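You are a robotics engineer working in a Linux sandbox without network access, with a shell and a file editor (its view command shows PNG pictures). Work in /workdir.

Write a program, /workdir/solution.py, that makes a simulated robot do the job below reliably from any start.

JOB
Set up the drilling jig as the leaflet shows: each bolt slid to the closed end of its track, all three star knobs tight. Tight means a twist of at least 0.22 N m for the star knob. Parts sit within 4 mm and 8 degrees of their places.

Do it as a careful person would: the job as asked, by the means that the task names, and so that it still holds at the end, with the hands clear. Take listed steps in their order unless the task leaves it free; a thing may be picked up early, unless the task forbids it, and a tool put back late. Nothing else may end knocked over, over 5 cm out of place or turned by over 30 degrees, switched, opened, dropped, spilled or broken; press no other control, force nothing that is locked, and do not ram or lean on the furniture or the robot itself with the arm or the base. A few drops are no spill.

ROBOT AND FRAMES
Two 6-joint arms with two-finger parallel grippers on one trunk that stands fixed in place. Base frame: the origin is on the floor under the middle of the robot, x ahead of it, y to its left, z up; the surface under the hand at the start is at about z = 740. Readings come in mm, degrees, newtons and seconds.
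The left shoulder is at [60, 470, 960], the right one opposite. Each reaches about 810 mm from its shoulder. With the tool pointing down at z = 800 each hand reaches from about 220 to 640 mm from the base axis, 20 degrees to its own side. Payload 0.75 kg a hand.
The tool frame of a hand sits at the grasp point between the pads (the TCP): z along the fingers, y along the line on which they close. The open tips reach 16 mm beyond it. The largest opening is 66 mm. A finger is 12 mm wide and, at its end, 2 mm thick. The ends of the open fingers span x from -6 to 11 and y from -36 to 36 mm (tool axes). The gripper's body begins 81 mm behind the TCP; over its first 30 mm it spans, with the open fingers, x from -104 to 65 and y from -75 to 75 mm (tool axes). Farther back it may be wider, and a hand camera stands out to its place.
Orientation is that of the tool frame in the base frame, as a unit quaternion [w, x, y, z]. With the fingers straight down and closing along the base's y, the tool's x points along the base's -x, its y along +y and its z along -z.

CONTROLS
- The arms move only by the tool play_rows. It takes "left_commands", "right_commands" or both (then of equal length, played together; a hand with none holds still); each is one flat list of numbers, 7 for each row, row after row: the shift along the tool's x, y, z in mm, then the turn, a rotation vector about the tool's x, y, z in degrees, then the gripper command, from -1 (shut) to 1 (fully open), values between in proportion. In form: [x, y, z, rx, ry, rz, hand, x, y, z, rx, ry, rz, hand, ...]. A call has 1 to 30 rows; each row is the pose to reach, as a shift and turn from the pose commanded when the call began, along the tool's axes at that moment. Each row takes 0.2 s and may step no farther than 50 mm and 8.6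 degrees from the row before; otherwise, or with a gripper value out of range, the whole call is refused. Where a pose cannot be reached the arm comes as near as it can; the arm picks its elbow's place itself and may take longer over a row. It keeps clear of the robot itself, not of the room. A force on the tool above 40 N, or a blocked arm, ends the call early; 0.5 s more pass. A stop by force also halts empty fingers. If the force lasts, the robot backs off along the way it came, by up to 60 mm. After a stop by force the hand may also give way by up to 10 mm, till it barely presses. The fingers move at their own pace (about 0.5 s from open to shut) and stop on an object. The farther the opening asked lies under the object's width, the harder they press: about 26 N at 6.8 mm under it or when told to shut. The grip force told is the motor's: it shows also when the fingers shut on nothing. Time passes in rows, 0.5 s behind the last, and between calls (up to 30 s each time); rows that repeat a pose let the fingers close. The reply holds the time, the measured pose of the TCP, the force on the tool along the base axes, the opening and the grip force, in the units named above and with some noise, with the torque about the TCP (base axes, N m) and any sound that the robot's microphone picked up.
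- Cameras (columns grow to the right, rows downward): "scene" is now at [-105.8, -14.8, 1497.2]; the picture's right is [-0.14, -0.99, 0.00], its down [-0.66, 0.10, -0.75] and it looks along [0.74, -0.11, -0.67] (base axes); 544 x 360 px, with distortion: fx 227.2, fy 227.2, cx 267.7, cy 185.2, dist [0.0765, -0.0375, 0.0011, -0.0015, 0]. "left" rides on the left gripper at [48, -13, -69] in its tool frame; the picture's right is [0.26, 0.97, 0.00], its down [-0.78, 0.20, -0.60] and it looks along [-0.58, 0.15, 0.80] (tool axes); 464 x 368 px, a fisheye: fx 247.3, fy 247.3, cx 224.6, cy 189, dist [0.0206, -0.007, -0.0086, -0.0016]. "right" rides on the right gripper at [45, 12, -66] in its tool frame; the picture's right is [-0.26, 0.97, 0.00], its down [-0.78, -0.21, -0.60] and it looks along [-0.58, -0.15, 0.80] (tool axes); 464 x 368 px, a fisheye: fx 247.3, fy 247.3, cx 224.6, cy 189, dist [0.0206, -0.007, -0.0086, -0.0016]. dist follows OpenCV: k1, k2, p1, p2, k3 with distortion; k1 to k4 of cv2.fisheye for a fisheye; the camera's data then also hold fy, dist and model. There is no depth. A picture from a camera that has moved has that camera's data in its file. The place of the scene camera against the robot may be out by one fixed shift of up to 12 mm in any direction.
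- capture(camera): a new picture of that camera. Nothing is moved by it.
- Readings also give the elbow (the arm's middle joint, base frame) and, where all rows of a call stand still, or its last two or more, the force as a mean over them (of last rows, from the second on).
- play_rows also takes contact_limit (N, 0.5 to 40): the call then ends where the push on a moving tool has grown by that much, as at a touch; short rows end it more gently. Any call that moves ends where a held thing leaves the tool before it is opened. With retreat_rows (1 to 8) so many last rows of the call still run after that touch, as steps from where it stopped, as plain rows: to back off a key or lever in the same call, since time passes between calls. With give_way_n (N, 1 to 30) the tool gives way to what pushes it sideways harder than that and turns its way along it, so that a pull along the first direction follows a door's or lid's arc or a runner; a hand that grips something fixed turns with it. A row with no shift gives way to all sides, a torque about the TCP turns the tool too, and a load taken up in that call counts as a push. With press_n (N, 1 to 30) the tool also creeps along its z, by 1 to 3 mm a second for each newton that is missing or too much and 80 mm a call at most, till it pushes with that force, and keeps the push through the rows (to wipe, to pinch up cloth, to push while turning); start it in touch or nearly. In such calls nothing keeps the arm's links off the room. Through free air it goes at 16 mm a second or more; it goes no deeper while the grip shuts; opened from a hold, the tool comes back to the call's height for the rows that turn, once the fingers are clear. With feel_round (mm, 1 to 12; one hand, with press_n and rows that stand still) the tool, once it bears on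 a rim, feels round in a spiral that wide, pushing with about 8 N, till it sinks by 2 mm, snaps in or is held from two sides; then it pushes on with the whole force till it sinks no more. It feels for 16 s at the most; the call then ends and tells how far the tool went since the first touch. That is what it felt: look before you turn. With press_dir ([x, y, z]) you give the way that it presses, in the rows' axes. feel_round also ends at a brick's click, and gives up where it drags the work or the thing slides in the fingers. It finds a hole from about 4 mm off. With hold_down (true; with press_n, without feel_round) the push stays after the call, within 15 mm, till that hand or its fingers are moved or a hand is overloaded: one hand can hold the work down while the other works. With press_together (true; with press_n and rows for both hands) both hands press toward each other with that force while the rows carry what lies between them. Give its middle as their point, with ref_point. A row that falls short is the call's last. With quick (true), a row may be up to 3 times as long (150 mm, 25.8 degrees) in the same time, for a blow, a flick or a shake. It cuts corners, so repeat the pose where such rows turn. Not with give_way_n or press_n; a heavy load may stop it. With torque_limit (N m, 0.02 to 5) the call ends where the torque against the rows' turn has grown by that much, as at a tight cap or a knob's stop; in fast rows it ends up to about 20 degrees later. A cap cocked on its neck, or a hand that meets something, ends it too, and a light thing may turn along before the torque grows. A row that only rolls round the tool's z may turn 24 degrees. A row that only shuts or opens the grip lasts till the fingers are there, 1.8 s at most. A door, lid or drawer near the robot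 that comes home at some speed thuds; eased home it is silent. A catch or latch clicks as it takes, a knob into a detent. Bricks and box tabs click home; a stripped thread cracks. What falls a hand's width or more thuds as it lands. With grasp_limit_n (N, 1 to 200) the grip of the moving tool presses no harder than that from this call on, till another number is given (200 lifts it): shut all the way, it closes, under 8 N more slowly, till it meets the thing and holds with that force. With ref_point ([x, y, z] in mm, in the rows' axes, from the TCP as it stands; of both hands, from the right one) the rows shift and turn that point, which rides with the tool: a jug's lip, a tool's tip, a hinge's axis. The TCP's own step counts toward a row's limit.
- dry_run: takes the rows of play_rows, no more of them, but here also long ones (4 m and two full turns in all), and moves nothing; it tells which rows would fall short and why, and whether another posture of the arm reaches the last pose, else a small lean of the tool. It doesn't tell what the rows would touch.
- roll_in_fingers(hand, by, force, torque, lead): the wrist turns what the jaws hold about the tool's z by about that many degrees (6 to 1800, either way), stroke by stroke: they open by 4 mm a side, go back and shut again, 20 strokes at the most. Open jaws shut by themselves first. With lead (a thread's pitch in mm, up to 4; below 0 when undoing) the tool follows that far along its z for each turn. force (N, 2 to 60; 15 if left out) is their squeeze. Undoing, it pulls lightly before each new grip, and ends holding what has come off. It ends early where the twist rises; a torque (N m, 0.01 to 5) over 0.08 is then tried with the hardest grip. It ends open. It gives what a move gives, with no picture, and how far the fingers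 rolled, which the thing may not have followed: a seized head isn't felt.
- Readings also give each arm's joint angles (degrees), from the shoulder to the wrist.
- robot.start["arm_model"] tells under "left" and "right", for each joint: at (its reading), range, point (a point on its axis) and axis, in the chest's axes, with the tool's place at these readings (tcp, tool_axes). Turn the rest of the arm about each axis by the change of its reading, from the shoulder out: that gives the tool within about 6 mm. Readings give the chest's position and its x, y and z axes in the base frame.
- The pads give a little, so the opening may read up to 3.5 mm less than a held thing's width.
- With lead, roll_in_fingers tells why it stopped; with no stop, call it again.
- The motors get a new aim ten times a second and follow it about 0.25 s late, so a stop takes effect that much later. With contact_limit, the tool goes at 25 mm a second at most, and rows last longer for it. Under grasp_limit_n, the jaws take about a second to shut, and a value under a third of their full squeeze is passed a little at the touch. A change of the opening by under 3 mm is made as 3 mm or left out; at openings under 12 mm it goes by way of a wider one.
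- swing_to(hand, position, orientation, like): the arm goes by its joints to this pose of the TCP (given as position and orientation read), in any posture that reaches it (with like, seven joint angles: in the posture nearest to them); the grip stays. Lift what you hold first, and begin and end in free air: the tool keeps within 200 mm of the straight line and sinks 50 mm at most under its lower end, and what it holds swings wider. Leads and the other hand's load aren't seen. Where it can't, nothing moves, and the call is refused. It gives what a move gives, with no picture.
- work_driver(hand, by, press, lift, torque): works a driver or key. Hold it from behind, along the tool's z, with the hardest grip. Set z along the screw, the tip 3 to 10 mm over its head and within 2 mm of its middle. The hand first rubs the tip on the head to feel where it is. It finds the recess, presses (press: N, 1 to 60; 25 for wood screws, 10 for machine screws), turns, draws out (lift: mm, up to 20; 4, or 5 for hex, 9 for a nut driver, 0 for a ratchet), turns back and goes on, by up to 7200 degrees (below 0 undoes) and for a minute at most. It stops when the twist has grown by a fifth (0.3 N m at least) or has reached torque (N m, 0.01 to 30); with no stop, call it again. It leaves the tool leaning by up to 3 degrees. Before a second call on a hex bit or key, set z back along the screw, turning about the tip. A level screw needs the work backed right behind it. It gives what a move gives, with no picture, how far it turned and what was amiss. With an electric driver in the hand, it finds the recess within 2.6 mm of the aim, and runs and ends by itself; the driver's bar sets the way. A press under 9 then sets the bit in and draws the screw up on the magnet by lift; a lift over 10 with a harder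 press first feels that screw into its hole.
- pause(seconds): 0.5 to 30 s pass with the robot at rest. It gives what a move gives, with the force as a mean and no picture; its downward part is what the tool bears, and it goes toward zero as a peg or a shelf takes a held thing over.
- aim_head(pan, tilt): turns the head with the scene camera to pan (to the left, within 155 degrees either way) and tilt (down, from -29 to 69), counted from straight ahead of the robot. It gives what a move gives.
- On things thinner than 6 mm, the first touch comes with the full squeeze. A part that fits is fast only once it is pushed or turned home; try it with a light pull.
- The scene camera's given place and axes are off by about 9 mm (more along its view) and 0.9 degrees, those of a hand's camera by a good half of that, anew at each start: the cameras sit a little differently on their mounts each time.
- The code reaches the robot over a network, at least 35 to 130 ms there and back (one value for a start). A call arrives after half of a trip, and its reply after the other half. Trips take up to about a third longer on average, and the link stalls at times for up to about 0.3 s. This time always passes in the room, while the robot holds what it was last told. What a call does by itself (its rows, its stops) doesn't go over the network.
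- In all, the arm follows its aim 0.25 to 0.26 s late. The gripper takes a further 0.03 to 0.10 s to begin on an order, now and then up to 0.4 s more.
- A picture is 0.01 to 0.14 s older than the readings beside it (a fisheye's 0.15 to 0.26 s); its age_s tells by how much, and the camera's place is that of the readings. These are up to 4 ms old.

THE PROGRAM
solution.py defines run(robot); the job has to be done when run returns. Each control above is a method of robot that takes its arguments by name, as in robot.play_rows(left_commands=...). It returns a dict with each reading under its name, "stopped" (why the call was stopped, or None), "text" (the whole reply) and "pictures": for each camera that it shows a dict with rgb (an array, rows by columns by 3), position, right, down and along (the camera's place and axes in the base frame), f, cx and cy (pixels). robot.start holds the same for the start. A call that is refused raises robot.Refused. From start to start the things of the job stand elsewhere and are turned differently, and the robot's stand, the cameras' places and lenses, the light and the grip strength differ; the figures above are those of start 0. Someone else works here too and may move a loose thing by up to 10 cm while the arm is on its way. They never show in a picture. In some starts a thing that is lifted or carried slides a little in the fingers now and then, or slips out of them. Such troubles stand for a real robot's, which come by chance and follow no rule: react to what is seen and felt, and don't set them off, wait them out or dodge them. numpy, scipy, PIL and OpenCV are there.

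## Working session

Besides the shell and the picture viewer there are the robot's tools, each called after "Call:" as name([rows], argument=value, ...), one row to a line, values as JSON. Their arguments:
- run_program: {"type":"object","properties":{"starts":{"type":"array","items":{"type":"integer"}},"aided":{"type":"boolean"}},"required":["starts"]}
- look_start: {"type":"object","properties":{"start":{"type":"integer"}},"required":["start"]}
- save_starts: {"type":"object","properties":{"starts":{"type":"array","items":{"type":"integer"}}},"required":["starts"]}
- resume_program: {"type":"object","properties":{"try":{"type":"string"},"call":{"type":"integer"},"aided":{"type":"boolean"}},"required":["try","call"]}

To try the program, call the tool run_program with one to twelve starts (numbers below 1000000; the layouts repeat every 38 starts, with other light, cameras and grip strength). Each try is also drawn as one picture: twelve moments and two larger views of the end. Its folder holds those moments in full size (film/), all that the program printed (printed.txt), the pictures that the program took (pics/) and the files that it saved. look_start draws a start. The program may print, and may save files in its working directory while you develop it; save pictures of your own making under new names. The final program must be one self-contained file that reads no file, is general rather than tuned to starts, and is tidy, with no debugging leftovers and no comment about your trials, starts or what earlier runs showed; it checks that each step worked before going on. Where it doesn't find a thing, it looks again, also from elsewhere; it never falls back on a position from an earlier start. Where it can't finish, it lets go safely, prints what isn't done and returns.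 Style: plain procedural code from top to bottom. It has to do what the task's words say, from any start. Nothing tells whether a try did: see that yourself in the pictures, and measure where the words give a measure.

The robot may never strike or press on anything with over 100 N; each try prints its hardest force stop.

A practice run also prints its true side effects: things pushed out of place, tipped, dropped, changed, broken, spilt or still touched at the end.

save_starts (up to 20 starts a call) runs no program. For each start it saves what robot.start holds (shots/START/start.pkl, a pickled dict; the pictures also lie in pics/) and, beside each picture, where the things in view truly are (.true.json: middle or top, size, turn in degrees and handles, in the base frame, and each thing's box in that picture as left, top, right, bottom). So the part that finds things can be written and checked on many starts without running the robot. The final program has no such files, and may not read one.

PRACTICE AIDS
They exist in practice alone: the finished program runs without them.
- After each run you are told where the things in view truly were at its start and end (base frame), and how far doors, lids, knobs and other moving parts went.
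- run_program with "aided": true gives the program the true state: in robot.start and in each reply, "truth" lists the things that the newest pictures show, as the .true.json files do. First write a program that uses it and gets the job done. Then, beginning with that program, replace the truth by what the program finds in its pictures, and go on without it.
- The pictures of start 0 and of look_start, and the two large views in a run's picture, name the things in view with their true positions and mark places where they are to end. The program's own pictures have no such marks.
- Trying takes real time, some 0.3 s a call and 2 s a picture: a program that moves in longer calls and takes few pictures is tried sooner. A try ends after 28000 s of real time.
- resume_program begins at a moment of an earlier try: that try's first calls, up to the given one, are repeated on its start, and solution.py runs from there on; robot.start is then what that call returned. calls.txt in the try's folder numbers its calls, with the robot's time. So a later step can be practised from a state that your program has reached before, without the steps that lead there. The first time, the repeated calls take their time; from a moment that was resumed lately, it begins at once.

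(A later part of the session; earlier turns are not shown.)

View /workdir/tmp/b.png

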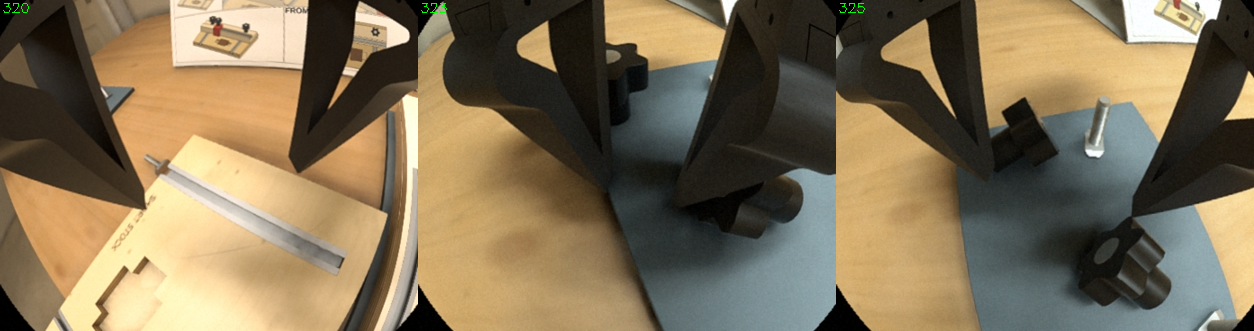

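View /workdir/tmp/a.png

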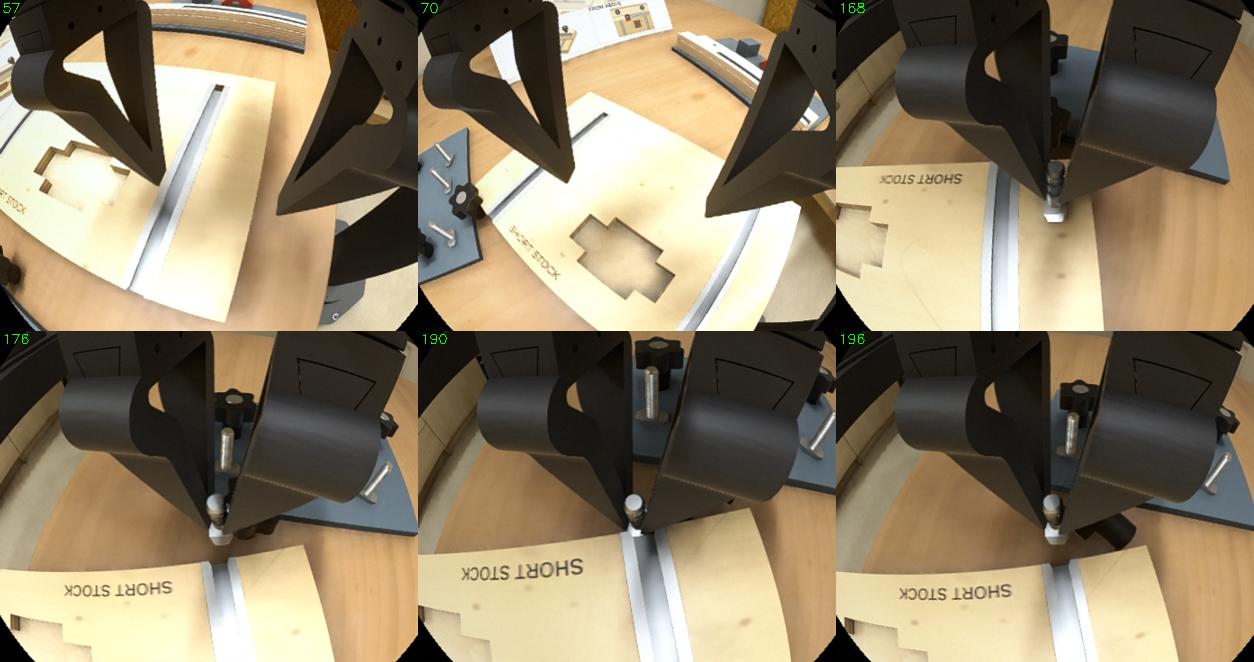

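```bash
cd /workdir && ls && wc -l src/*.py && cat src/a_geometry.py src/b_models.py src/b_parts.py
```

```text
__pycache__
build.py
dev.py
devtail.py
edge.py
geo.py
k.sh
kin.py
lib.py
mod.py
mont.py
n.sh
off.py
pics
runs
shots
solution.py
src
start0
t1.py
t10.py
t11.py
t12.py
t13.py
t14.py
t15.py
t16.py
t17.py
t18.py
t19.py
t2.py
t20.py
t21.py
t22.py
t23.py
t24.py
t25.py
t26.py
t27.py
t28.py
t29.py
t3.py
t30.py
t31.py
t32.py
t4.py
t5.py
t6.py
t7.py
t8.py
t9.py
tab.py
tmp
v.py
w.py
x1.py
x2.py
x3.py
x4.py
x5.py
x6.py
x7.py
x8.py
x9.py
  143 src/a_geometry.py
  182 src/b_models.py
   91 src/b_parts.py
  204 src/c_vision.py
  211 src/d_motion.py
  106 src/e_calibration.py
  188 src/f_survey.py
  158 src/g_plan.py
  211 src/h_handling.py
   57 src/i_base.py
  292 src/j_fitting.py
   35 src/k_steps.py
   89 src/z_run.py
 1967 total
"""Set up the drilling jig: insert, two bolts, fence, two knobs, third bolt, stop, third knob.

Lengths are in mm and angles in degrees. A pose is a 4 x 4 matrix in the room's frame.
"""
import cv2
import numpy as np
from numpy.linalg import inv, norm
from scipy.optimize import least_squares
from scipy.spatial import ConvexHull
from scipy.spatial.transform import Rotation

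TABLE = 740.0
SIDES = {'left': 1, 'right': -1}
UP = np.array([0.0, 0.0, 1.0])
DOWN = np.diag([-1.0, 1.0, -1.0, 1.0])


class Trouble(Exception):
    """A step did not go as planned."""


# ---------------------------------------------------------------- poses

def shift(x=0.0, y=0.0, z=0.0):
    pose = np.eye(4)
    pose[:3, 3] = x, y, z
    return pose


def turn(axis, degrees):
    i, j = {'x': (1, 2), 'y': (2, 0), 'z': (0, 1)}[axis]
    pose = np.eye(4)
    pose[i, i] = pose[j, j] = np.cos(np.radians(degrees))
    pose[j, i] = np.sin(np.radians(degrees))
    pose[i, j] = -pose[j, i]
    return pose


def nudge(step):
    """The pose given by a shift and a rotation vector."""
    pose = shift(*step[:3])
    pose[:3, :3] = cv2.Rodrigues(np.radians(np.asarray(step[3:], float)))[0]
    return pose


def gap(start, end):
    """Shift and rotation vector from one pose to another, along the first one's axes."""
    step = inv(start) @ end
    return np.r_[step[:3, 3], Rotation.from_matrix(step[:3, :3]).as_rotvec(degrees=True)]


def between(start, end, count):
    """Evenly spaced poses along the straight way, without the first."""
    step = gap(start, end)
    return [start @ nudge(step * k / count) for k in range(1, count + 1)]


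def apply(pose, points):
    return np.asarray(points, float) @ np.swapaxes(pose[..., :3, :3], -1, -2) + pose[..., None, :3, 3]


def spot(pose, x=0.0, y=0.0, z=0.0):
    return pose[..., :3, :] @ np.array([x, y, z, 1.0])


def unit(vectors):
    return vectors / (norm(vectors, axis=-1, keepdims=True) + 1e-9)


def heading(pose):
    return np.degrees(np.arctan2(pose[..., 1, 0], pose[..., 0, 0]))


def tilt(pose):
    return np.degrees(np.arccos(np.clip(pose[..., 2, 2], -1, 1)))


def wrap(angle, period=360.0):
    return (angle + period / 2) % period - period / 2


def flat(x, y, yaw, z=TABLE):
    return shift(x, y, z) @ turn('z', yaw)


def lattice(*axes):
    return np.stack(np.meshgrid(*axes, indexing='ij'), -1).reshape(-1, len(axes)).astype(float)


def span(half, step):
    return np.arange(-half, half + step / 2, step)


# ---------------------------------------------------------------- arm kinematics

ELBOW_OFFSET, UPPER_ARM, FOREARM, HAND = 59.5, 300.0, 300.0, 199.75
JOINT_LOW = np.array([-120, -60, 33, -150, 14, -168])
JOINT_HIGH = np.array([120, 68, 150, 150, 116, 168])


def shoulder(side):
    return np.array([60.0, 470.0 * SIDES[side], 960.0])


def forward(side, q):
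    """The tool's pose at six joint angles."""
    return (shift(*shoulder(side)) @ turn('z', q[0]) @ turn('y', q[1]) @ shift(ELBOW_OFFSET, 0, UPPER_ARM)
            @ turn('y', q[2]) @ shift(z=FOREARM) @ turn('z', q[3]) @ turn('y', q[4]) @ turn('z', q[5])
            @ shift(z=HAND))


def inverse(side, poses):
    """The joint angles for one tool pose or a stack of them; out of reach the elbow comes out straight."""
    x, y, z = np.moveaxis(spot(poses, z=-HAND) - shoulder(side), -1, 0)
    upper, out = np.hypot(ELBOW_OFFSET, UPPER_ARM), np.hypot(x, y)
    far, slope, swing = np.hypot(out, z), np.arctan2(out, z), np.arctan2(y, x)
    lift = slope - np.arccos(np.clip((upper ** 2 + far ** 2 - FOREARM ** 2) / (2 * upper * far), -1, 1))
    lift -= np.arctan2(ELBOW_OFFSET, UPPER_ARM)
    pitch = slope + np.arccos(np.clip((FOREARM ** 2 + far ** 2 - upper ** 2) / (2 * FOREARM * far), -1, 1))
    cs, ss, cp, sp = np.cos(swing), np.sin(swing), np.cos(pitch), np.sin(pitch)
    axes = np.array([[cs * cp, ss * cp, -sp], [-ss, cs, 0 * cs], [cs * sp, ss * sp, cp]])
    wrist = np.einsum('ik...,...kj->ij...', axes, poses[..., :3, :3])
    return np.degrees(np.stack([swing, lift, pitch - lift, np.arctan2(wrist[1, 2], wrist[0, 2]),
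                                np.arccos(np.clip(wrist[2, 2], -1, 1)), np.arctan2(wrist[2, 1], -wrist[2, 0])], -1))


def true_pose(side, errors, q):
    """The tool's pose once six joint offsets and a shift of the shoulder are allowed for."""
    return shift(*errors[6:]) @ forward(side, q + errors[:6])


def joints_for(arm, poses):
    return inverse(arm['side'], shift(*-arm['errors'][6:]) @ poses) - arm['errors'][:6]


def strain(arm, poses):
    """How awkward tool poses are for an arm: 0 is easy, infinite is out of reach. A stretched elbow is worst."""
    q = joints_for(arm, poses)
    margin = np.minimum(q - JOINT_LOW, JOINT_HIGH - q)
    cost = np.maximum(1 - margin / [10, 6, 20, 70, 20, 40], 0) ** 2 @ [1, 1, 6, 1, 1, 1]
    return np.where((margin > 0).all(-1), cost, np.inf)


# ---------------------------------------------------------------- shapes
# A shape is a set of points on edges. Each has the edge's direction, the side on which the colour
# named by its tint lies, and the normals of the two faces that meet there (zero for a plain line).
# Convex bodies tell what is hidden and where there is no room.

BRIGHT, DARK, ANY = (1, 0, 0), (-1, 0, 0), (0, 0, 0)
WOOD, YELLOW, SLATE, PAPER, RED = (0.5, 1.2, 0), (0.15, 1.5, 0), (-0.4, -1, 0), (0.5, -1, 0), (0, 0, 1.2)


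def line(start, end, inward, tint, count, faces=((0, 0, 0), (0, 0, 0))):
    start, end = np.array(start, float), np.array(end, float)
    return [np.r_[start + (end - start) * (k + 0.5) / count, (end - start) / count, inward, tint, np.ravel(faces)]
            for k in range(count)]


def circle(radius, count=24, x=0.0, y=0.0):
    angles = np.arange(count) * 2 * np.pi / count
    return np.c_[x + radius * np.cos(angles), y + radius * np.sin(angles)]


def rectangle(x0, x1, y0, y1):
    return np.array([[x0, y0], [x1, y0], [x1, y1], [x0, y1]], float)


def outward(outline):
    sides = np.roll(outline, -1, 0) - outline
    return unit(np.c_[sides[:, 1], -sides[:, 0], np.zeros(len(outline))])


def ring(outline, z, tint):
    """A painted outline, counter-clockwise, with the tint inside."""
    return [row for a, b, normal in zip(outline, np.roll(outline, -1, 0), outward(outline))
            for row in line([*a, z], [*b, z], -normal, tint, int(np.ceil(norm(b - a) / 3)))]


def prism(outline, z0, z1, tint, spacing, rims=(-1, 1)):
    """The edges of a counter-clockwise outline drawn out along z; rims names the ends that show."""
    rows, normals = [], outward(outline)
    for k, (a, b) in enumerate(zip(outline, np.roll(outline, -1, 0))):
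        for end in rims:
            z, faces = z1 if end > 0 else z0, np.array([normals[k], end * UP])
            rows += line([*a, z], [*b, z], -faces.sum(0), tint, int(np.ceil(norm(b - a) / spacing)), faces)
        faces = normals[[k - 1, k]]
        rows += line([*a, z0], [*a, z1], -faces.sum(0), tint, int(np.ceil((z1 - z0) / spacing)), faces)
    return rows


def stack(outline, *heights):
    return np.concatenate([np.c_[outline, np.full(len(outline), z)] for z in heights])


def box(x0, x1, y0, y1, z0, z1):
    return stack(rectangle(x0, x1, y0, y1), z0, z1)


def convex(points, tint, spacing):
    """The edges of the convex body around some points."""
    hull, rows = ConvexHull(points), []
    for k, (corners, neighbours) in enumerate(zip(hull.simplices, hull.neighbors)):
        for opposite, other in enumerate(neighbours):
            faces = hull.equations[[k, other], :3]
            if other > k and faces[0] @ faces[1] < 0.9999:
                a, b = points[np.delete(corners, opposite)]
                rows += line(a, b, -faces.sum(0), tint, int(np.ceil(norm(b - a) / spacing)), faces)
    return rows


def shape(rows, bodies=(), creases=0.0, frame=np.eye(4)):
    rows = np.array(rows).reshape(-1, 6, 3)
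    turned, bodies = rows @ frame[:3, :3].T, [apply(frame, body) for body in bodies]
    return {'at': turned[:, 0] + frame[:3, 3], 'along': turned[:, 1], 'inward': unit(turned[:, 2]),
            'tint': rows[:, 3], 'faces': turned[:, 4:], 'creases': creases, 'bodies': bodies,
            'solids': [np.unique(ConvexHull(body).equations.round(5) + 0.0, axis=0) for body in bodies]}


def joined(first, second):
    return {key: np.r_[value, second[key]] if isinstance(value, np.ndarray) else value + second[key] for key, value in first.items()}


BASE_TOP, TRACK_X, TRACK_END, TRACK_DEPTH = 26.0, 100.0, 78.0, 8.0
POCKET, POCKET_HALF, POCKET_DEPTH = (19.7, -42.3), 25.4, 10.3
FENCE_TOP, FLANGE_TOP, FENCE_TRACK, FENCE_END, FENCE_HOLE = 32.0, 18.0, -25.2, -50.0, 20.6
BOLT_LENGTH, KNOB_HEIGHT, STOP_PLATE, INSERT_THICK, BOARD_TOP = 40.0, 37.0, 18.0, 10.3, 9.0
BOLT_Y, THIRD_BOLT_X = TRACK_END - 10.5, FENCE_END + 10.5
SEATS = {'fence': shift(0, BOLT_Y - FENCE_HOLE, BASE_TOP)}
SEATS['stop'] = SEATS['fence'] @ shift(THIRD_BOLT_X, FENCE_TRACK, FENCE_TOP)


def base_shape():
    """The plywood base: x along its length, y toward the closed ends of the tracks."""
    (px, py), half, notch, gate, top = POCKET, POCKET_HALF, 44.8, 13.9, BASE_TOP
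    rows = line([-150, 100, top], [150, 100, top], [0, -1, 0], BRIGHT, 75)
    for a, b in ((-150, -112), (-88, 88), (112, 150)):
        rows += line([a, -100, top], [b, -100, top], [0, 1, 0], BRIGHT, (b - a) // 4)
    for s in (-1, 1):
        rows += line([s * 150, -100, top], [s * 150, 100, top], [-s, 0, 0], BRIGHT, 50)
        rows += line([s * TRACK_X - 4.3, TRACK_END, top], [s * TRACK_X + 4.3, TRACK_END, top], [0, 1, 0], BRIGHT, 4)
        rows += line([px - half, py + s * half, top], [px + half, py + s * half, top], [0, s, 0], BRIGHT, 16)
        rows += line([px + s * notch, py - gate, top], [px + s * notch, py + gate, top], [s, 0, 0], BRIGHT, 10)
        for k in (-1, 1):
            x = k * TRACK_X
            rows += line([x + s * 9.5, -98, top], [x + s * 9.5, TRACK_END, top], [s, 0, 0], YELLOW, 45)
            rows += line([x + s * 4.3, -90, top], [x + s * 4.3, TRACK_END, top], [s, 0, 0], ANY, 30)
            corner = [px + s * half, py + k * gate, top]
            rows += line(corner, [px + s * half, py + k * half, top], [s, 0, 0], BRIGHT, 4)
            rows += line(corner, [px + s * notch, py + k * gate, top], [0, k, 0], BRIGHT, 6)
    return shape(rows, [box(-150, 150, -100, 100, 0, top)])


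def fence_shape(frame=np.eye(4)):
    """The fence: x toward the open end of its track, y toward the flange."""
    front, wall, back, top, low = -40.5, -10.0, 40.5, FENCE_TOP, FLANGE_TOP
    rows = line([-150, front, top], [150, front, top], [0, 1, 0], BRIGHT, 75)
    rows += line([-150, wall, top], [150, wall, top], [0, -1, 0], BRIGHT, 75)
    rows += line([-150, wall, low], [150, wall, low], [0, 1, 0], BRIGHT, 75)
    rows += line([-150, back, low], [150, back, low], [0, -1, 0], BRIGHT, 75)
    rows += line([-150, front, top], [-150, wall, top], [1, 0, 0], BRIGHT, 10)
    rows += line([FENCE_END, FENCE_TRACK - 4.3, top], [FENCE_END, FENCE_TRACK + 4.3, top], [-1, 0, 0], BRIGHT, 4)
    for s in (-1, 1):
        rows += line([s * 150, wall, low], [s * 150, back, low], [-s, 0, 0], BRIGHT, 15)
        rows += line([150, FENCE_TRACK + s * 9.5, top], [150, FENCE_TRACK + s * 15.2, top], [-1, 0, 0], BRIGHT, 3)
        rows += line([FENCE_END, FENCE_TRACK + s * 9.5, top], [148, FENCE_TRACK + s * 9.5, top], [0, s, 0], WOOD, 50)
        rows += line([FENCE_END, FENCE_TRACK + s * 4.3, top], [140, FENCE_TRACK + s * 4.3, top], [0, s, 0], ANY, 30)
        rows += ring(circle(4.7, 16, s * TRACK_X, FENCE_HOLE), low, DARK)
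    return shape(rows, [box(-150, 150, wall - 1, back, 0, low), box(-150, 150, front, wall, 0, top)], frame=frame)


def bolt_shape():
    """A bolt that stands on its head, which is longest along y."""
    head = np.r_[box(-6, 6, -7, 7, 0, 4.6), box(-3.5, 3.5, -11, 11, 0.6, 3.6)]
    shank = np.r_[stack(circle(4, 16), 3.6, BOLT_LENGTH - 1.2), stack(circle(2.8, 16), BOLT_LENGTH)]
    return shape(convex(head, ANY, 1.5) + convex(shank, ANY, 1.5), [head, shank], 0.3)


def knob_shape():
    """A star knob on its hub, with a lobe along x."""
    star = circle(1, 60) * (17.15 + 2.7 * np.cos(np.arange(60) * np.pi / 5))[:, None]
    hub, neck = circle(9.8, 20), 22.2
    rows = prism(star, neck, KNOB_HEIGHT, DARK, 2.5) + prism(hub, 0, neck, DARK, 2.5, (-1,))
    rows += ring(circle(7.3), KNOB_HEIGHT, BRIGHT)
    lobes = [star[np.r_[k - 3:k + 4, k - 33:k - 26]] for k in (0, 10, 20)]
    bodies = [stack(outline, neck, KNOB_HEIGHT) for outline in lobes + [star[5::10]]]
    return shape(rows, [stack(hub, 0, neck + 1)] + bodies, 0.15)


def stop_shape():
    """The stop, from the middle of its hole's lower end; its leg hangs down on the -y side."""
    profile = np.array([[16, 0], [16, STOP_PLATE], [-29.3, STOP_PLATE], [-29.3, -30], [-15.4, -30], [-15.4, 0]])
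    frame = turn('z', 90) @ turn('x', 90)
    rows = prism(profile, -18, 18, RED, 2.5)
    for z in (0, STOP_PLATE):
        rows += [np.r_[np.reshape(row[:9], (3, 3)).dot(frame[:3, :3]).ravel(), row[9:]] for row in ring(circle(4.6, 16), z, DARK)]
    return shape(rows, [box(-29.3, 16, 0, STOP_PLATE, -18, 18), box(-29.3, -15.4, -30, STOP_PLATE, -18, 18)], 0.3, frame)


def insert_shape():
    body = box(-25, 25, -25, 25, 0, INSERT_THICK)
    return shape(convex(body, ANY, 2.5), [body], 0.6)


def board_shape(half_x, half_y, *blocks):
    body = box(-half_x, half_x, -half_y, half_y, 0, BOARD_TOP)
    return shape(convex(body, SLATE, 5), [body, *blocks])


def leaflet_shape():
    sheet = np.array([[-210, -96, 2], [210, -96, 2], [210, 38, 265], [-210, 38, 265]])
    rows = [row for a, b in zip(sheet, np.roll(sheet, -1, 0)) for row in line(a, b, sheet.mean(0) - (a + b) / 2, PAPER, 60)]
    return dict(shape(rows), bodies=[box(-220, 220, z / 2 - 125, 100, 0, z) for z in range(30, 300, 40)])


def finger_shape(width, frame):
    """The outline of the two fingers near their tips, in the given frame."""
    rows = []
    for s in (-1, 1):
        y = s * width / 2
        rows += line([-1, y + s * 0.13, 14.7], [-24.6, y + s * 6.65, -50.7], [1, 0, 0], DARK, 30)
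        rows += line([0.5, y, 16], [8.5, y, 16], [0, 0, -1], DARK, 8)
        rows += line([9.7, y + s * 1.57, 15], [15.8, y + s * 15.2, -15.7], [-1, 0, -1], DARK, 20)
    return shape(rows, frame=frame)


# ---------------------------------------------------------------- the gripper and the parts

FULL_WIDTH, PAD_X = 66.0, 3.5
BASE = base_shape()
FENCED_BASE = joined(BASE, fence_shape(SEATS['fence']))
FIXTURES = {'knob board': board_shape(70, 110), 'fence board': board_shape(100, 155, box(26, 78, 52, 86, 0, 43)),
            'leaflet': leaflet_shape()}


def gripper_outline():
    """Points on the outside of the shut gripper: x, y, z, the way it opens, and how coarse the points are there."""
    sections = ((16, -1.5, 9, 2.5), (11, -3, 10, 4.5), (6, -5, 11, 7), (0, -7, 12.5, 10), (-8, -9, 14, 13),
                (-18, -12, 16, 18), (-30, -17, 20, 30), (-42, -22, 24, 40))
    fingers = [(x, s * y, z, s, z < 0) for z, back, front, thick in sections for x in (back, (back + front) / 2, front)
               for y in (0, thick) for s in (-1, 1) if y or x != (back + front) / 2]
    body = np.r_[lattice([35, 58], [-28, 0, 28], [-56]), lattice([-100, -60, -20, 20, 60], span(70, 35), [-76])]
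    return np.r_[np.array(fingers, float), np.c_[body, np.zeros(len(body)), np.full(len(body), 2)]]


GRIPPER = gripper_outline()


def gripper_points(width):
    return GRIPPER[:, :3] + np.multiply.outer(width, np.outer(GRIPPER[:, 3], [0, 0.5, 0]))


def pinches(point, azimuths, pitches, depth, width, cost=0.0):
    """Grips on a point of a part, which lies between the fingers at that depth along the tool's z.

    A grip with a cost serves only to move or turn the part, not to fit it.
    """
    return [(shift(*point) @ turn('z', azimuth) @ turn('y', pitch) @ DOWN @ shift(-PAD_X, 0, -depth), width, cost)
            for azimuth in azimuths for pitch in pitches]


def kind_of(model, symmetry, rests, grips):
    """All about one kind of part.

    A rest is a way to lie, the turn after which that looks the same again, and the cost of laying the part so.
    """
    corners = np.concatenate(model['bodies'])
    middle = (corners.min(0) + corners.max(0)) / 2
    rests = [(shift(*-spot(way, *middle)[:2], -apply(way, corners)[:, 2].min()) @ way, period, cost)
             for way, period, cost in rests]
    poses, widths, costs = map(np.array, zip(*grips))
    return dict(model, corners=corners, middle=middle, rests=rests, grips=poses, widths=widths, costs=costs,
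                twins=np.array([turn('z', angle) for angle in range(0, 360, symmetry)]))


def both_ways(*angles):
    return [sign * angle for angle in angles for sign in (-1, 1)]


UPRIGHT = np.eye(4)
KINDS = {
    'insert': kind_of(insert_shape(), 90, [(UPRIGHT, 90, 0)],
                      pinches((0, 0, 7), [0], span(30, 10), 12, 50)
                      + pinches((0, 0, 7), [0], both_ways(38, 46), 13, 50, 0.3)),
    'bolt': kind_of(bolt_shape(), 180, [(UPRIGHT, 180, 0), (turn('y', 93.5), 360, 1), (turn('x', 101), 360, 3)],
                    pinches((0, 0, 28), range(0, 180, 15), range(-36, 13, 12), 7, 8)
                    + pinches((0, 0, 28), range(0, 180, 30), (24, 36), 7, 8, 0.3)
                    + pinches((0, 0, 24), (0, 90), both_ways(42, 48, 55, 62, 75, 90, 110, 128), 13, 8, 0.3)),
    'fence': kind_of(fence_shape(), 360, [(UPRIGHT, 360, 0)],
                     pinches((0, FENCE_TRACK, 27), (0, 180), span(30, 10), 9, 30.5)),
    'knob': kind_of(knob_shape(), 60, [(UPRIGHT, 60, 0), (turn('x', 180), 60, 0.5), (turn('x', 90), 360, 0.5),
                                       (turn('x', 70), 360, 1), (turn('y', 68), 360, 9)],
                    [(shift(z=35) @ DOWN, 33, 0)]
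                    + pinches((0, 0, 29), [0], both_ways(15, 25, 35, 42, 49, 70, 90), 9, 33, 0.2)
                    + pinches((0, 0, 29), [30], both_ways(25, 35, 45), 9, 39.7, 1)
                    + pinches((0, 0, 11), (0, 30), both_ways(90, 115, 125, 133, 140, 160, 180), 10, 19.6, 0.3)),
    'stop': kind_of(stop_shape(), 360, [(turn('x', -44), 360, 0), (turn('x', 90), 360, 0.5), (turn('y', 90), 360, 0.5),
                                        (turn('y', -90), 360, 0.5), (turn('x', 180), 360, 1)],
                    pinches((0, -17, 9), (90, 270), range(-180, 180, 9), 9, 36)
                    + pinches((0, -6.6, 9), (0, 180), range(-180, 180, 10), 10, 45.3))}

PUSH_OPENING = 36.0
PUSHES = np.array([shift(0, -4, TRACK_DEPTH + 5 + abs(pitch) / 12) @ turn('z', yaw) @ turn('x', lean) @ turn('y', pitch)
                   @ turn('z', 90 - 90 * s) @ DOWN @ shift(-PAD_X, s * PUSH_OPENING / 2, -16)
                   for yaw in span(20, 10) for lean in (2, 10, 20) for pitch in span(36, 12) for s in (-1, 1)])


def centre(part):
    return spot(part['pose'], *KINDS[part['kind']]['middle'])


def resting(kind, step):
    """Every way in which a part can lie at the origin, turned in steps, and the cost of each."""
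    ways = [(turn('z', yaw) @ way, cost) for way, period, cost in KINDS[kind]['rests'] for yaw in range(0, period, step)]
    return tuple(map(np.array, zip(*ways)))
```

```bash
cd /workdir && cat src/d_motion.py
```

```text
# ---------------------------------------------------------------- moving an arm

FRICTION = np.array([0.25, 0.6, 0.4, 0.03, 0.03, 0.08])


def read_pose(reply, side):
    w, x, y, z = reply[side + '_orientation']
    pose = shift(*reply[side + '_position'])
    pose[:3, :3] = Rotation.from_quat([x, y, z, w]).as_matrix()
    return pose


def new_arm(robot, side):
    pose = read_pose(robot.start, side)
    q = inverse(side, pose)
    return {'robot': robot, 'side': side, 'errors': np.zeros(9), 'command': pose, 'q': q, 'aim': q,
            'way': np.zeros(6), 'sag': np.zeros(6), 'friction': FRICTION.copy(), 'opening': FULL_WIDTH,
            'width': robot.start[side + '_width'], 'reply': robot.start, 'load': None, 'mount': None,
            'given_mount': inv(pose) @ given_place(robot.start['pictures'][side])}


def tool(arm):
    return true_pose(arm['side'], arm['errors'], arm['q'])


def aimed(arm):
    """Where the tool would be if nothing held it back."""
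    return true_pose(arm['side'], arm['errors'], arm['aim'])


def note(arm, reply):
    arm['reply'], arm['width'] = reply, reply[arm['side'] + '_width']
    arm['q'] = inverse(arm['side'], read_pose(reply, arm['side']))


def resume(arm):
    """After the robot has moved the arm by itself, take the command to be where the arm now is."""
    arm.update(aim=arm['q'], way=np.zeros(6), sag=np.zeros(6), command=forward(arm['side'], arm['q']))


def drive(arm, path, free=True, pace=(45.0, 8.0), rest=0, **options):
    """Play a path of joint angles, leading each joint by what its sag and friction will hold back.

    In free air the lag that remains at the end corrects the estimates of both.
    """
    side, before, old_way = arm['side'], arm['q'], arm['way']
    poses = [arm['command']]
    for q in path:
        arm['way'] = np.where(np.abs(q - arm['aim']) > 0.01, np.sign(q - arm['aim']), arm['way'])
        arm['aim'] = q
        pose = forward(side, q + arm['sag'] + arm['way'] * arm['friction'])
        step = gap(poses[-1], pose)
        poses += between(poses[-1], pose, 1 + int(max(norm(step[:3]) / pace[0], norm(step[3:]) / pace[1])))
    poses = poses[1:] + poses[-1:] * rest
    for first in range(0, len(poses), 30):
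        rows = [[*gap(arm['command'], pose), 2 * arm['opening'] / FULL_WIDTH - 1] for pose in poses[first:first + 30]]
        reply = arm['robot'].play_rows(**{side + '_commands': [float(v) for v in np.ravel(rows)]}, **options)
        arm['command'] = poses[first:first + 30][-1]
        note(arm, reply)
        if reply['stopped']:
            resume(arm)
            if 'torque_limit' in options and 'torque' in reply['stopped']:
                return
            raise Trouble(f"the {side} arm was stopped ({reply['stopped']})")
    if free:
        late = np.clip(arm['aim'] - arm['q'], -2, 2)
        turned_back = (arm['way'] * old_way < 0) & (norm((arm['q'] - before)[:3]) < 4)
        share = 0.35 * turned_back * np.clip(late, -0.5, 0.5)
        arm['friction'] = np.clip(arm['friction'] + share * arm['way'], 0.5 * FRICTION, 1.7 * FRICTION)
        arm['sag'] = arm['sag'] + late - share
        arm['aim'] = arm['q']


def glide(arm, goal, step=15.0, **options):
    """Move the tool along a straight line."""
    start = aimed(arm)
    way = gap(start, goal)
    path = between(start, goal, 1 + int(max(norm(way[:3]) / step, norm(way[3:]) / 6)))
    drive(arm, joints_for(arm, np.array(path)), **options)


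def settle(arm, goal, point=(0, 0, 0), within=(2.0, 4.0)):
    """Bring a point that rides with the tool near to where the goal pose has it, sideways and in height."""
    for _ in range(4):
        now = tool(arm)
        miss, askew = spot(goal, *point) - spot(now, *point), norm(gap(now, goal)[3:])
        if norm(miss[:2]) < within[0] and abs(miss[2]) < within[1] and askew < 1.2:
            break
        q = joints_for(arm, goal)
        drive(arm, [np.where(np.abs(q - arm['q']) > [0.08, 0.15, 0.2, 0.25, 0.25, 0.25], q, arm['q'])])


def offset(pose, goal, point):
    """How far a point that rides with a pose is from where the goal has it, and the turn, along the room's axes."""
    return np.r_[spot(pose, *point) - spot(goal, *point), goal[:3, :3] @ gap(goal, pose)[3:]]


def ease(arm, way, step=3.0, free=False, **options):
    """Shift the tool's aim by a short way along the room's axes."""
    glide(arm, shift(*way) @ aimed(arm), step, free=free, **options)


def wrist_turns(arm, point, moves):
    """The turns of the joints that shift a point of the tool by x and y and turn it about the upright, with the wrist alone."""
    now = tool(arm)
    rates = [offset(true_pose(arm['side'], arm['errors'], arm['q'] + step), now, point)[[0, 1, 5]] for step in np.eye(6)[3:]]
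    return np.array(moves) @ inv(rates) @ np.eye(6)[3:]


def swivel(arm, point, moves):
    """Make small moves with the wrist, which does not stick."""
    drive(arm, arm['aim'] + wrist_turns(arm, point, moves), free=False)


def trim(arm, goal, point, tries=3):
    """Line a point of the tool up with a pose, at whatever height it is."""
    for _ in range(tries):
        off = offset(tool(arm), goal, point)
        if norm(off[:2]) < 0.4 and abs(off[5]) < 0.3:
            break
        swivel(arm, point, [-off[[0, 1, 5]]])


def poise(arm, goal, point):
    """Come straight down on a pose, so that the joints are set for going on downward."""
    glide(arm, shift(z=10) @ goal, step=8, rest=1)
    settle(arm, shift(z=10) @ goal, point)
    ease(arm, -offset(tool(arm), goal, point)[2] * UP, free=True)
    trim(arm, goal, point, 1)


def pressing(arm, point):
    """How far under a point of the tool its aim lies; each millimetre makes about two newtons."""
    return offset(tool(arm), aimed(arm), point)[2]


def lower(arm, goal, point, height):
    """Come down to a height over the goal in ever shorter steps, or until the tool is held up.

    The large joints are then relieved of their lead, so that their friction holds them fast.
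    """
    for _ in range(12):
        over = offset(tool(arm), goal, point)[2] - height
        if over < 0.3 or pressing(arm, point) > 3.5:
            break
        ease(arm, -min(0.25 + 0.5 * over, 2.5) * UP)
    arm.update(aim=np.r_[arm['q'][:3], arm['aim'][3:]], way=arm['way'] * [0, 0, 0, 1, 1, 1])
    drive(arm, [arm['aim']], free=False)


def roll(arm, angle, **options):
    """Turn the last joint alone to an angle; return the twist that the tool meets there."""
    drive(arm, np.linspace(arm['aim'], np.r_[arm['aim'][:5], angle], 2 + int(abs(angle - arm['aim'][5]) / 110))[1:],
          free=False, pace=(45.0, 21.0), **options)
    return arm['reply'][arm['side'] + '_ft_torque'][2]


def reachable(arm, pose):
    """The pose, drawn in toward the shoulder if the wrist could not get that far."""
    wrist = spot(pose, z=-HAND) - shoulder(arm['side']) - arm['errors'][6:]
    excess = norm(wrist[:2]) - np.sqrt(595.0 ** 2 - wrist[2] ** 2)
    return shift(*-max(excess, 0) * unit(wrist[:2])) @ pose


def sweep_of(arm, start, goal):
    """The tool's poses when the joints turn evenly from one pose to another."""
    first, last = joints_for(arm, np.array([start, goal]))
    count = 2 + int(max(np.abs(last - first).max() / 7, norm(spot(goal) - spot(start)) / 30))
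    return np.array([true_pose(arm['side'], arm['errors'], q) for q in np.linspace(first, last, count + 1)])


def travel(arm, goal, height, **options):
    """Go up to a height, over to the goal by the joints, and down to it."""
    start = tool(arm)
    ends = [reachable(arm, shift(z=max(height - pose[2, 3], 0)) @ pose) for pose in (start, goal)]
    path = between(start, ends[0], 1 + int(norm(spot(ends[0]) - spot(start)) / 20))
    way = sweep_of(arm, *ends)
    for pose, level in zip(way[1:], np.linspace(ends[0][2, 3], ends[1][2, 3], len(way))[1:]):
        path.append(reachable(arm, shift(z=max(level - pose[2, 3], 0)) @ pose))
    path += between(ends[1], goal, 1 + int(norm(spot(ends[1]) - spot(goal)) / 20))
    path = joints_for(arm, np.array(path))
    path[:, 3:] = np.clip(path[:, 3:], JOINT_LOW[3:] - 4, JOINT_HIGH[3:] + 4)
    drive(arm, path, **options)


def set_fingers(arm, opening, **options):
    if opening == arm['opening'] and abs(arm['width'] - opening) < 2:
        return
    arm['opening'] = float(opening)
    row = [0.0] * 6 + [2 * arm['opening'] / FULL_WIDTH - 1]
    note(arm, arm['robot'].play_rows(**{arm['side'] + '_commands': row}, **options))


def park(arm):
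    home = shift(330, 470 * SIDES[arm['side']], 960) @ DOWN
    if norm(spot(tool(arm)) - spot(home)) > 40:
        travel(arm, home, 930)


def snap(arm):
    """A view from the hand's camera."""
    side = arm['side']
    picture = arm['robot'].capture(camera=side)['pictures'][side]
    arm['q'] = inverse(side, given_place(picture) @ inv(arm['given_mount']))
    view = develop(picture, None if arm['mount'] is None else tool(arm) @ arm['mount'])
    view['q'], view['tool'] = arm['q'], tool(arm)
    if arm['mount'] is not None:
        mask_fingers(view, arm['mount'], arm['width'])
    return view
```

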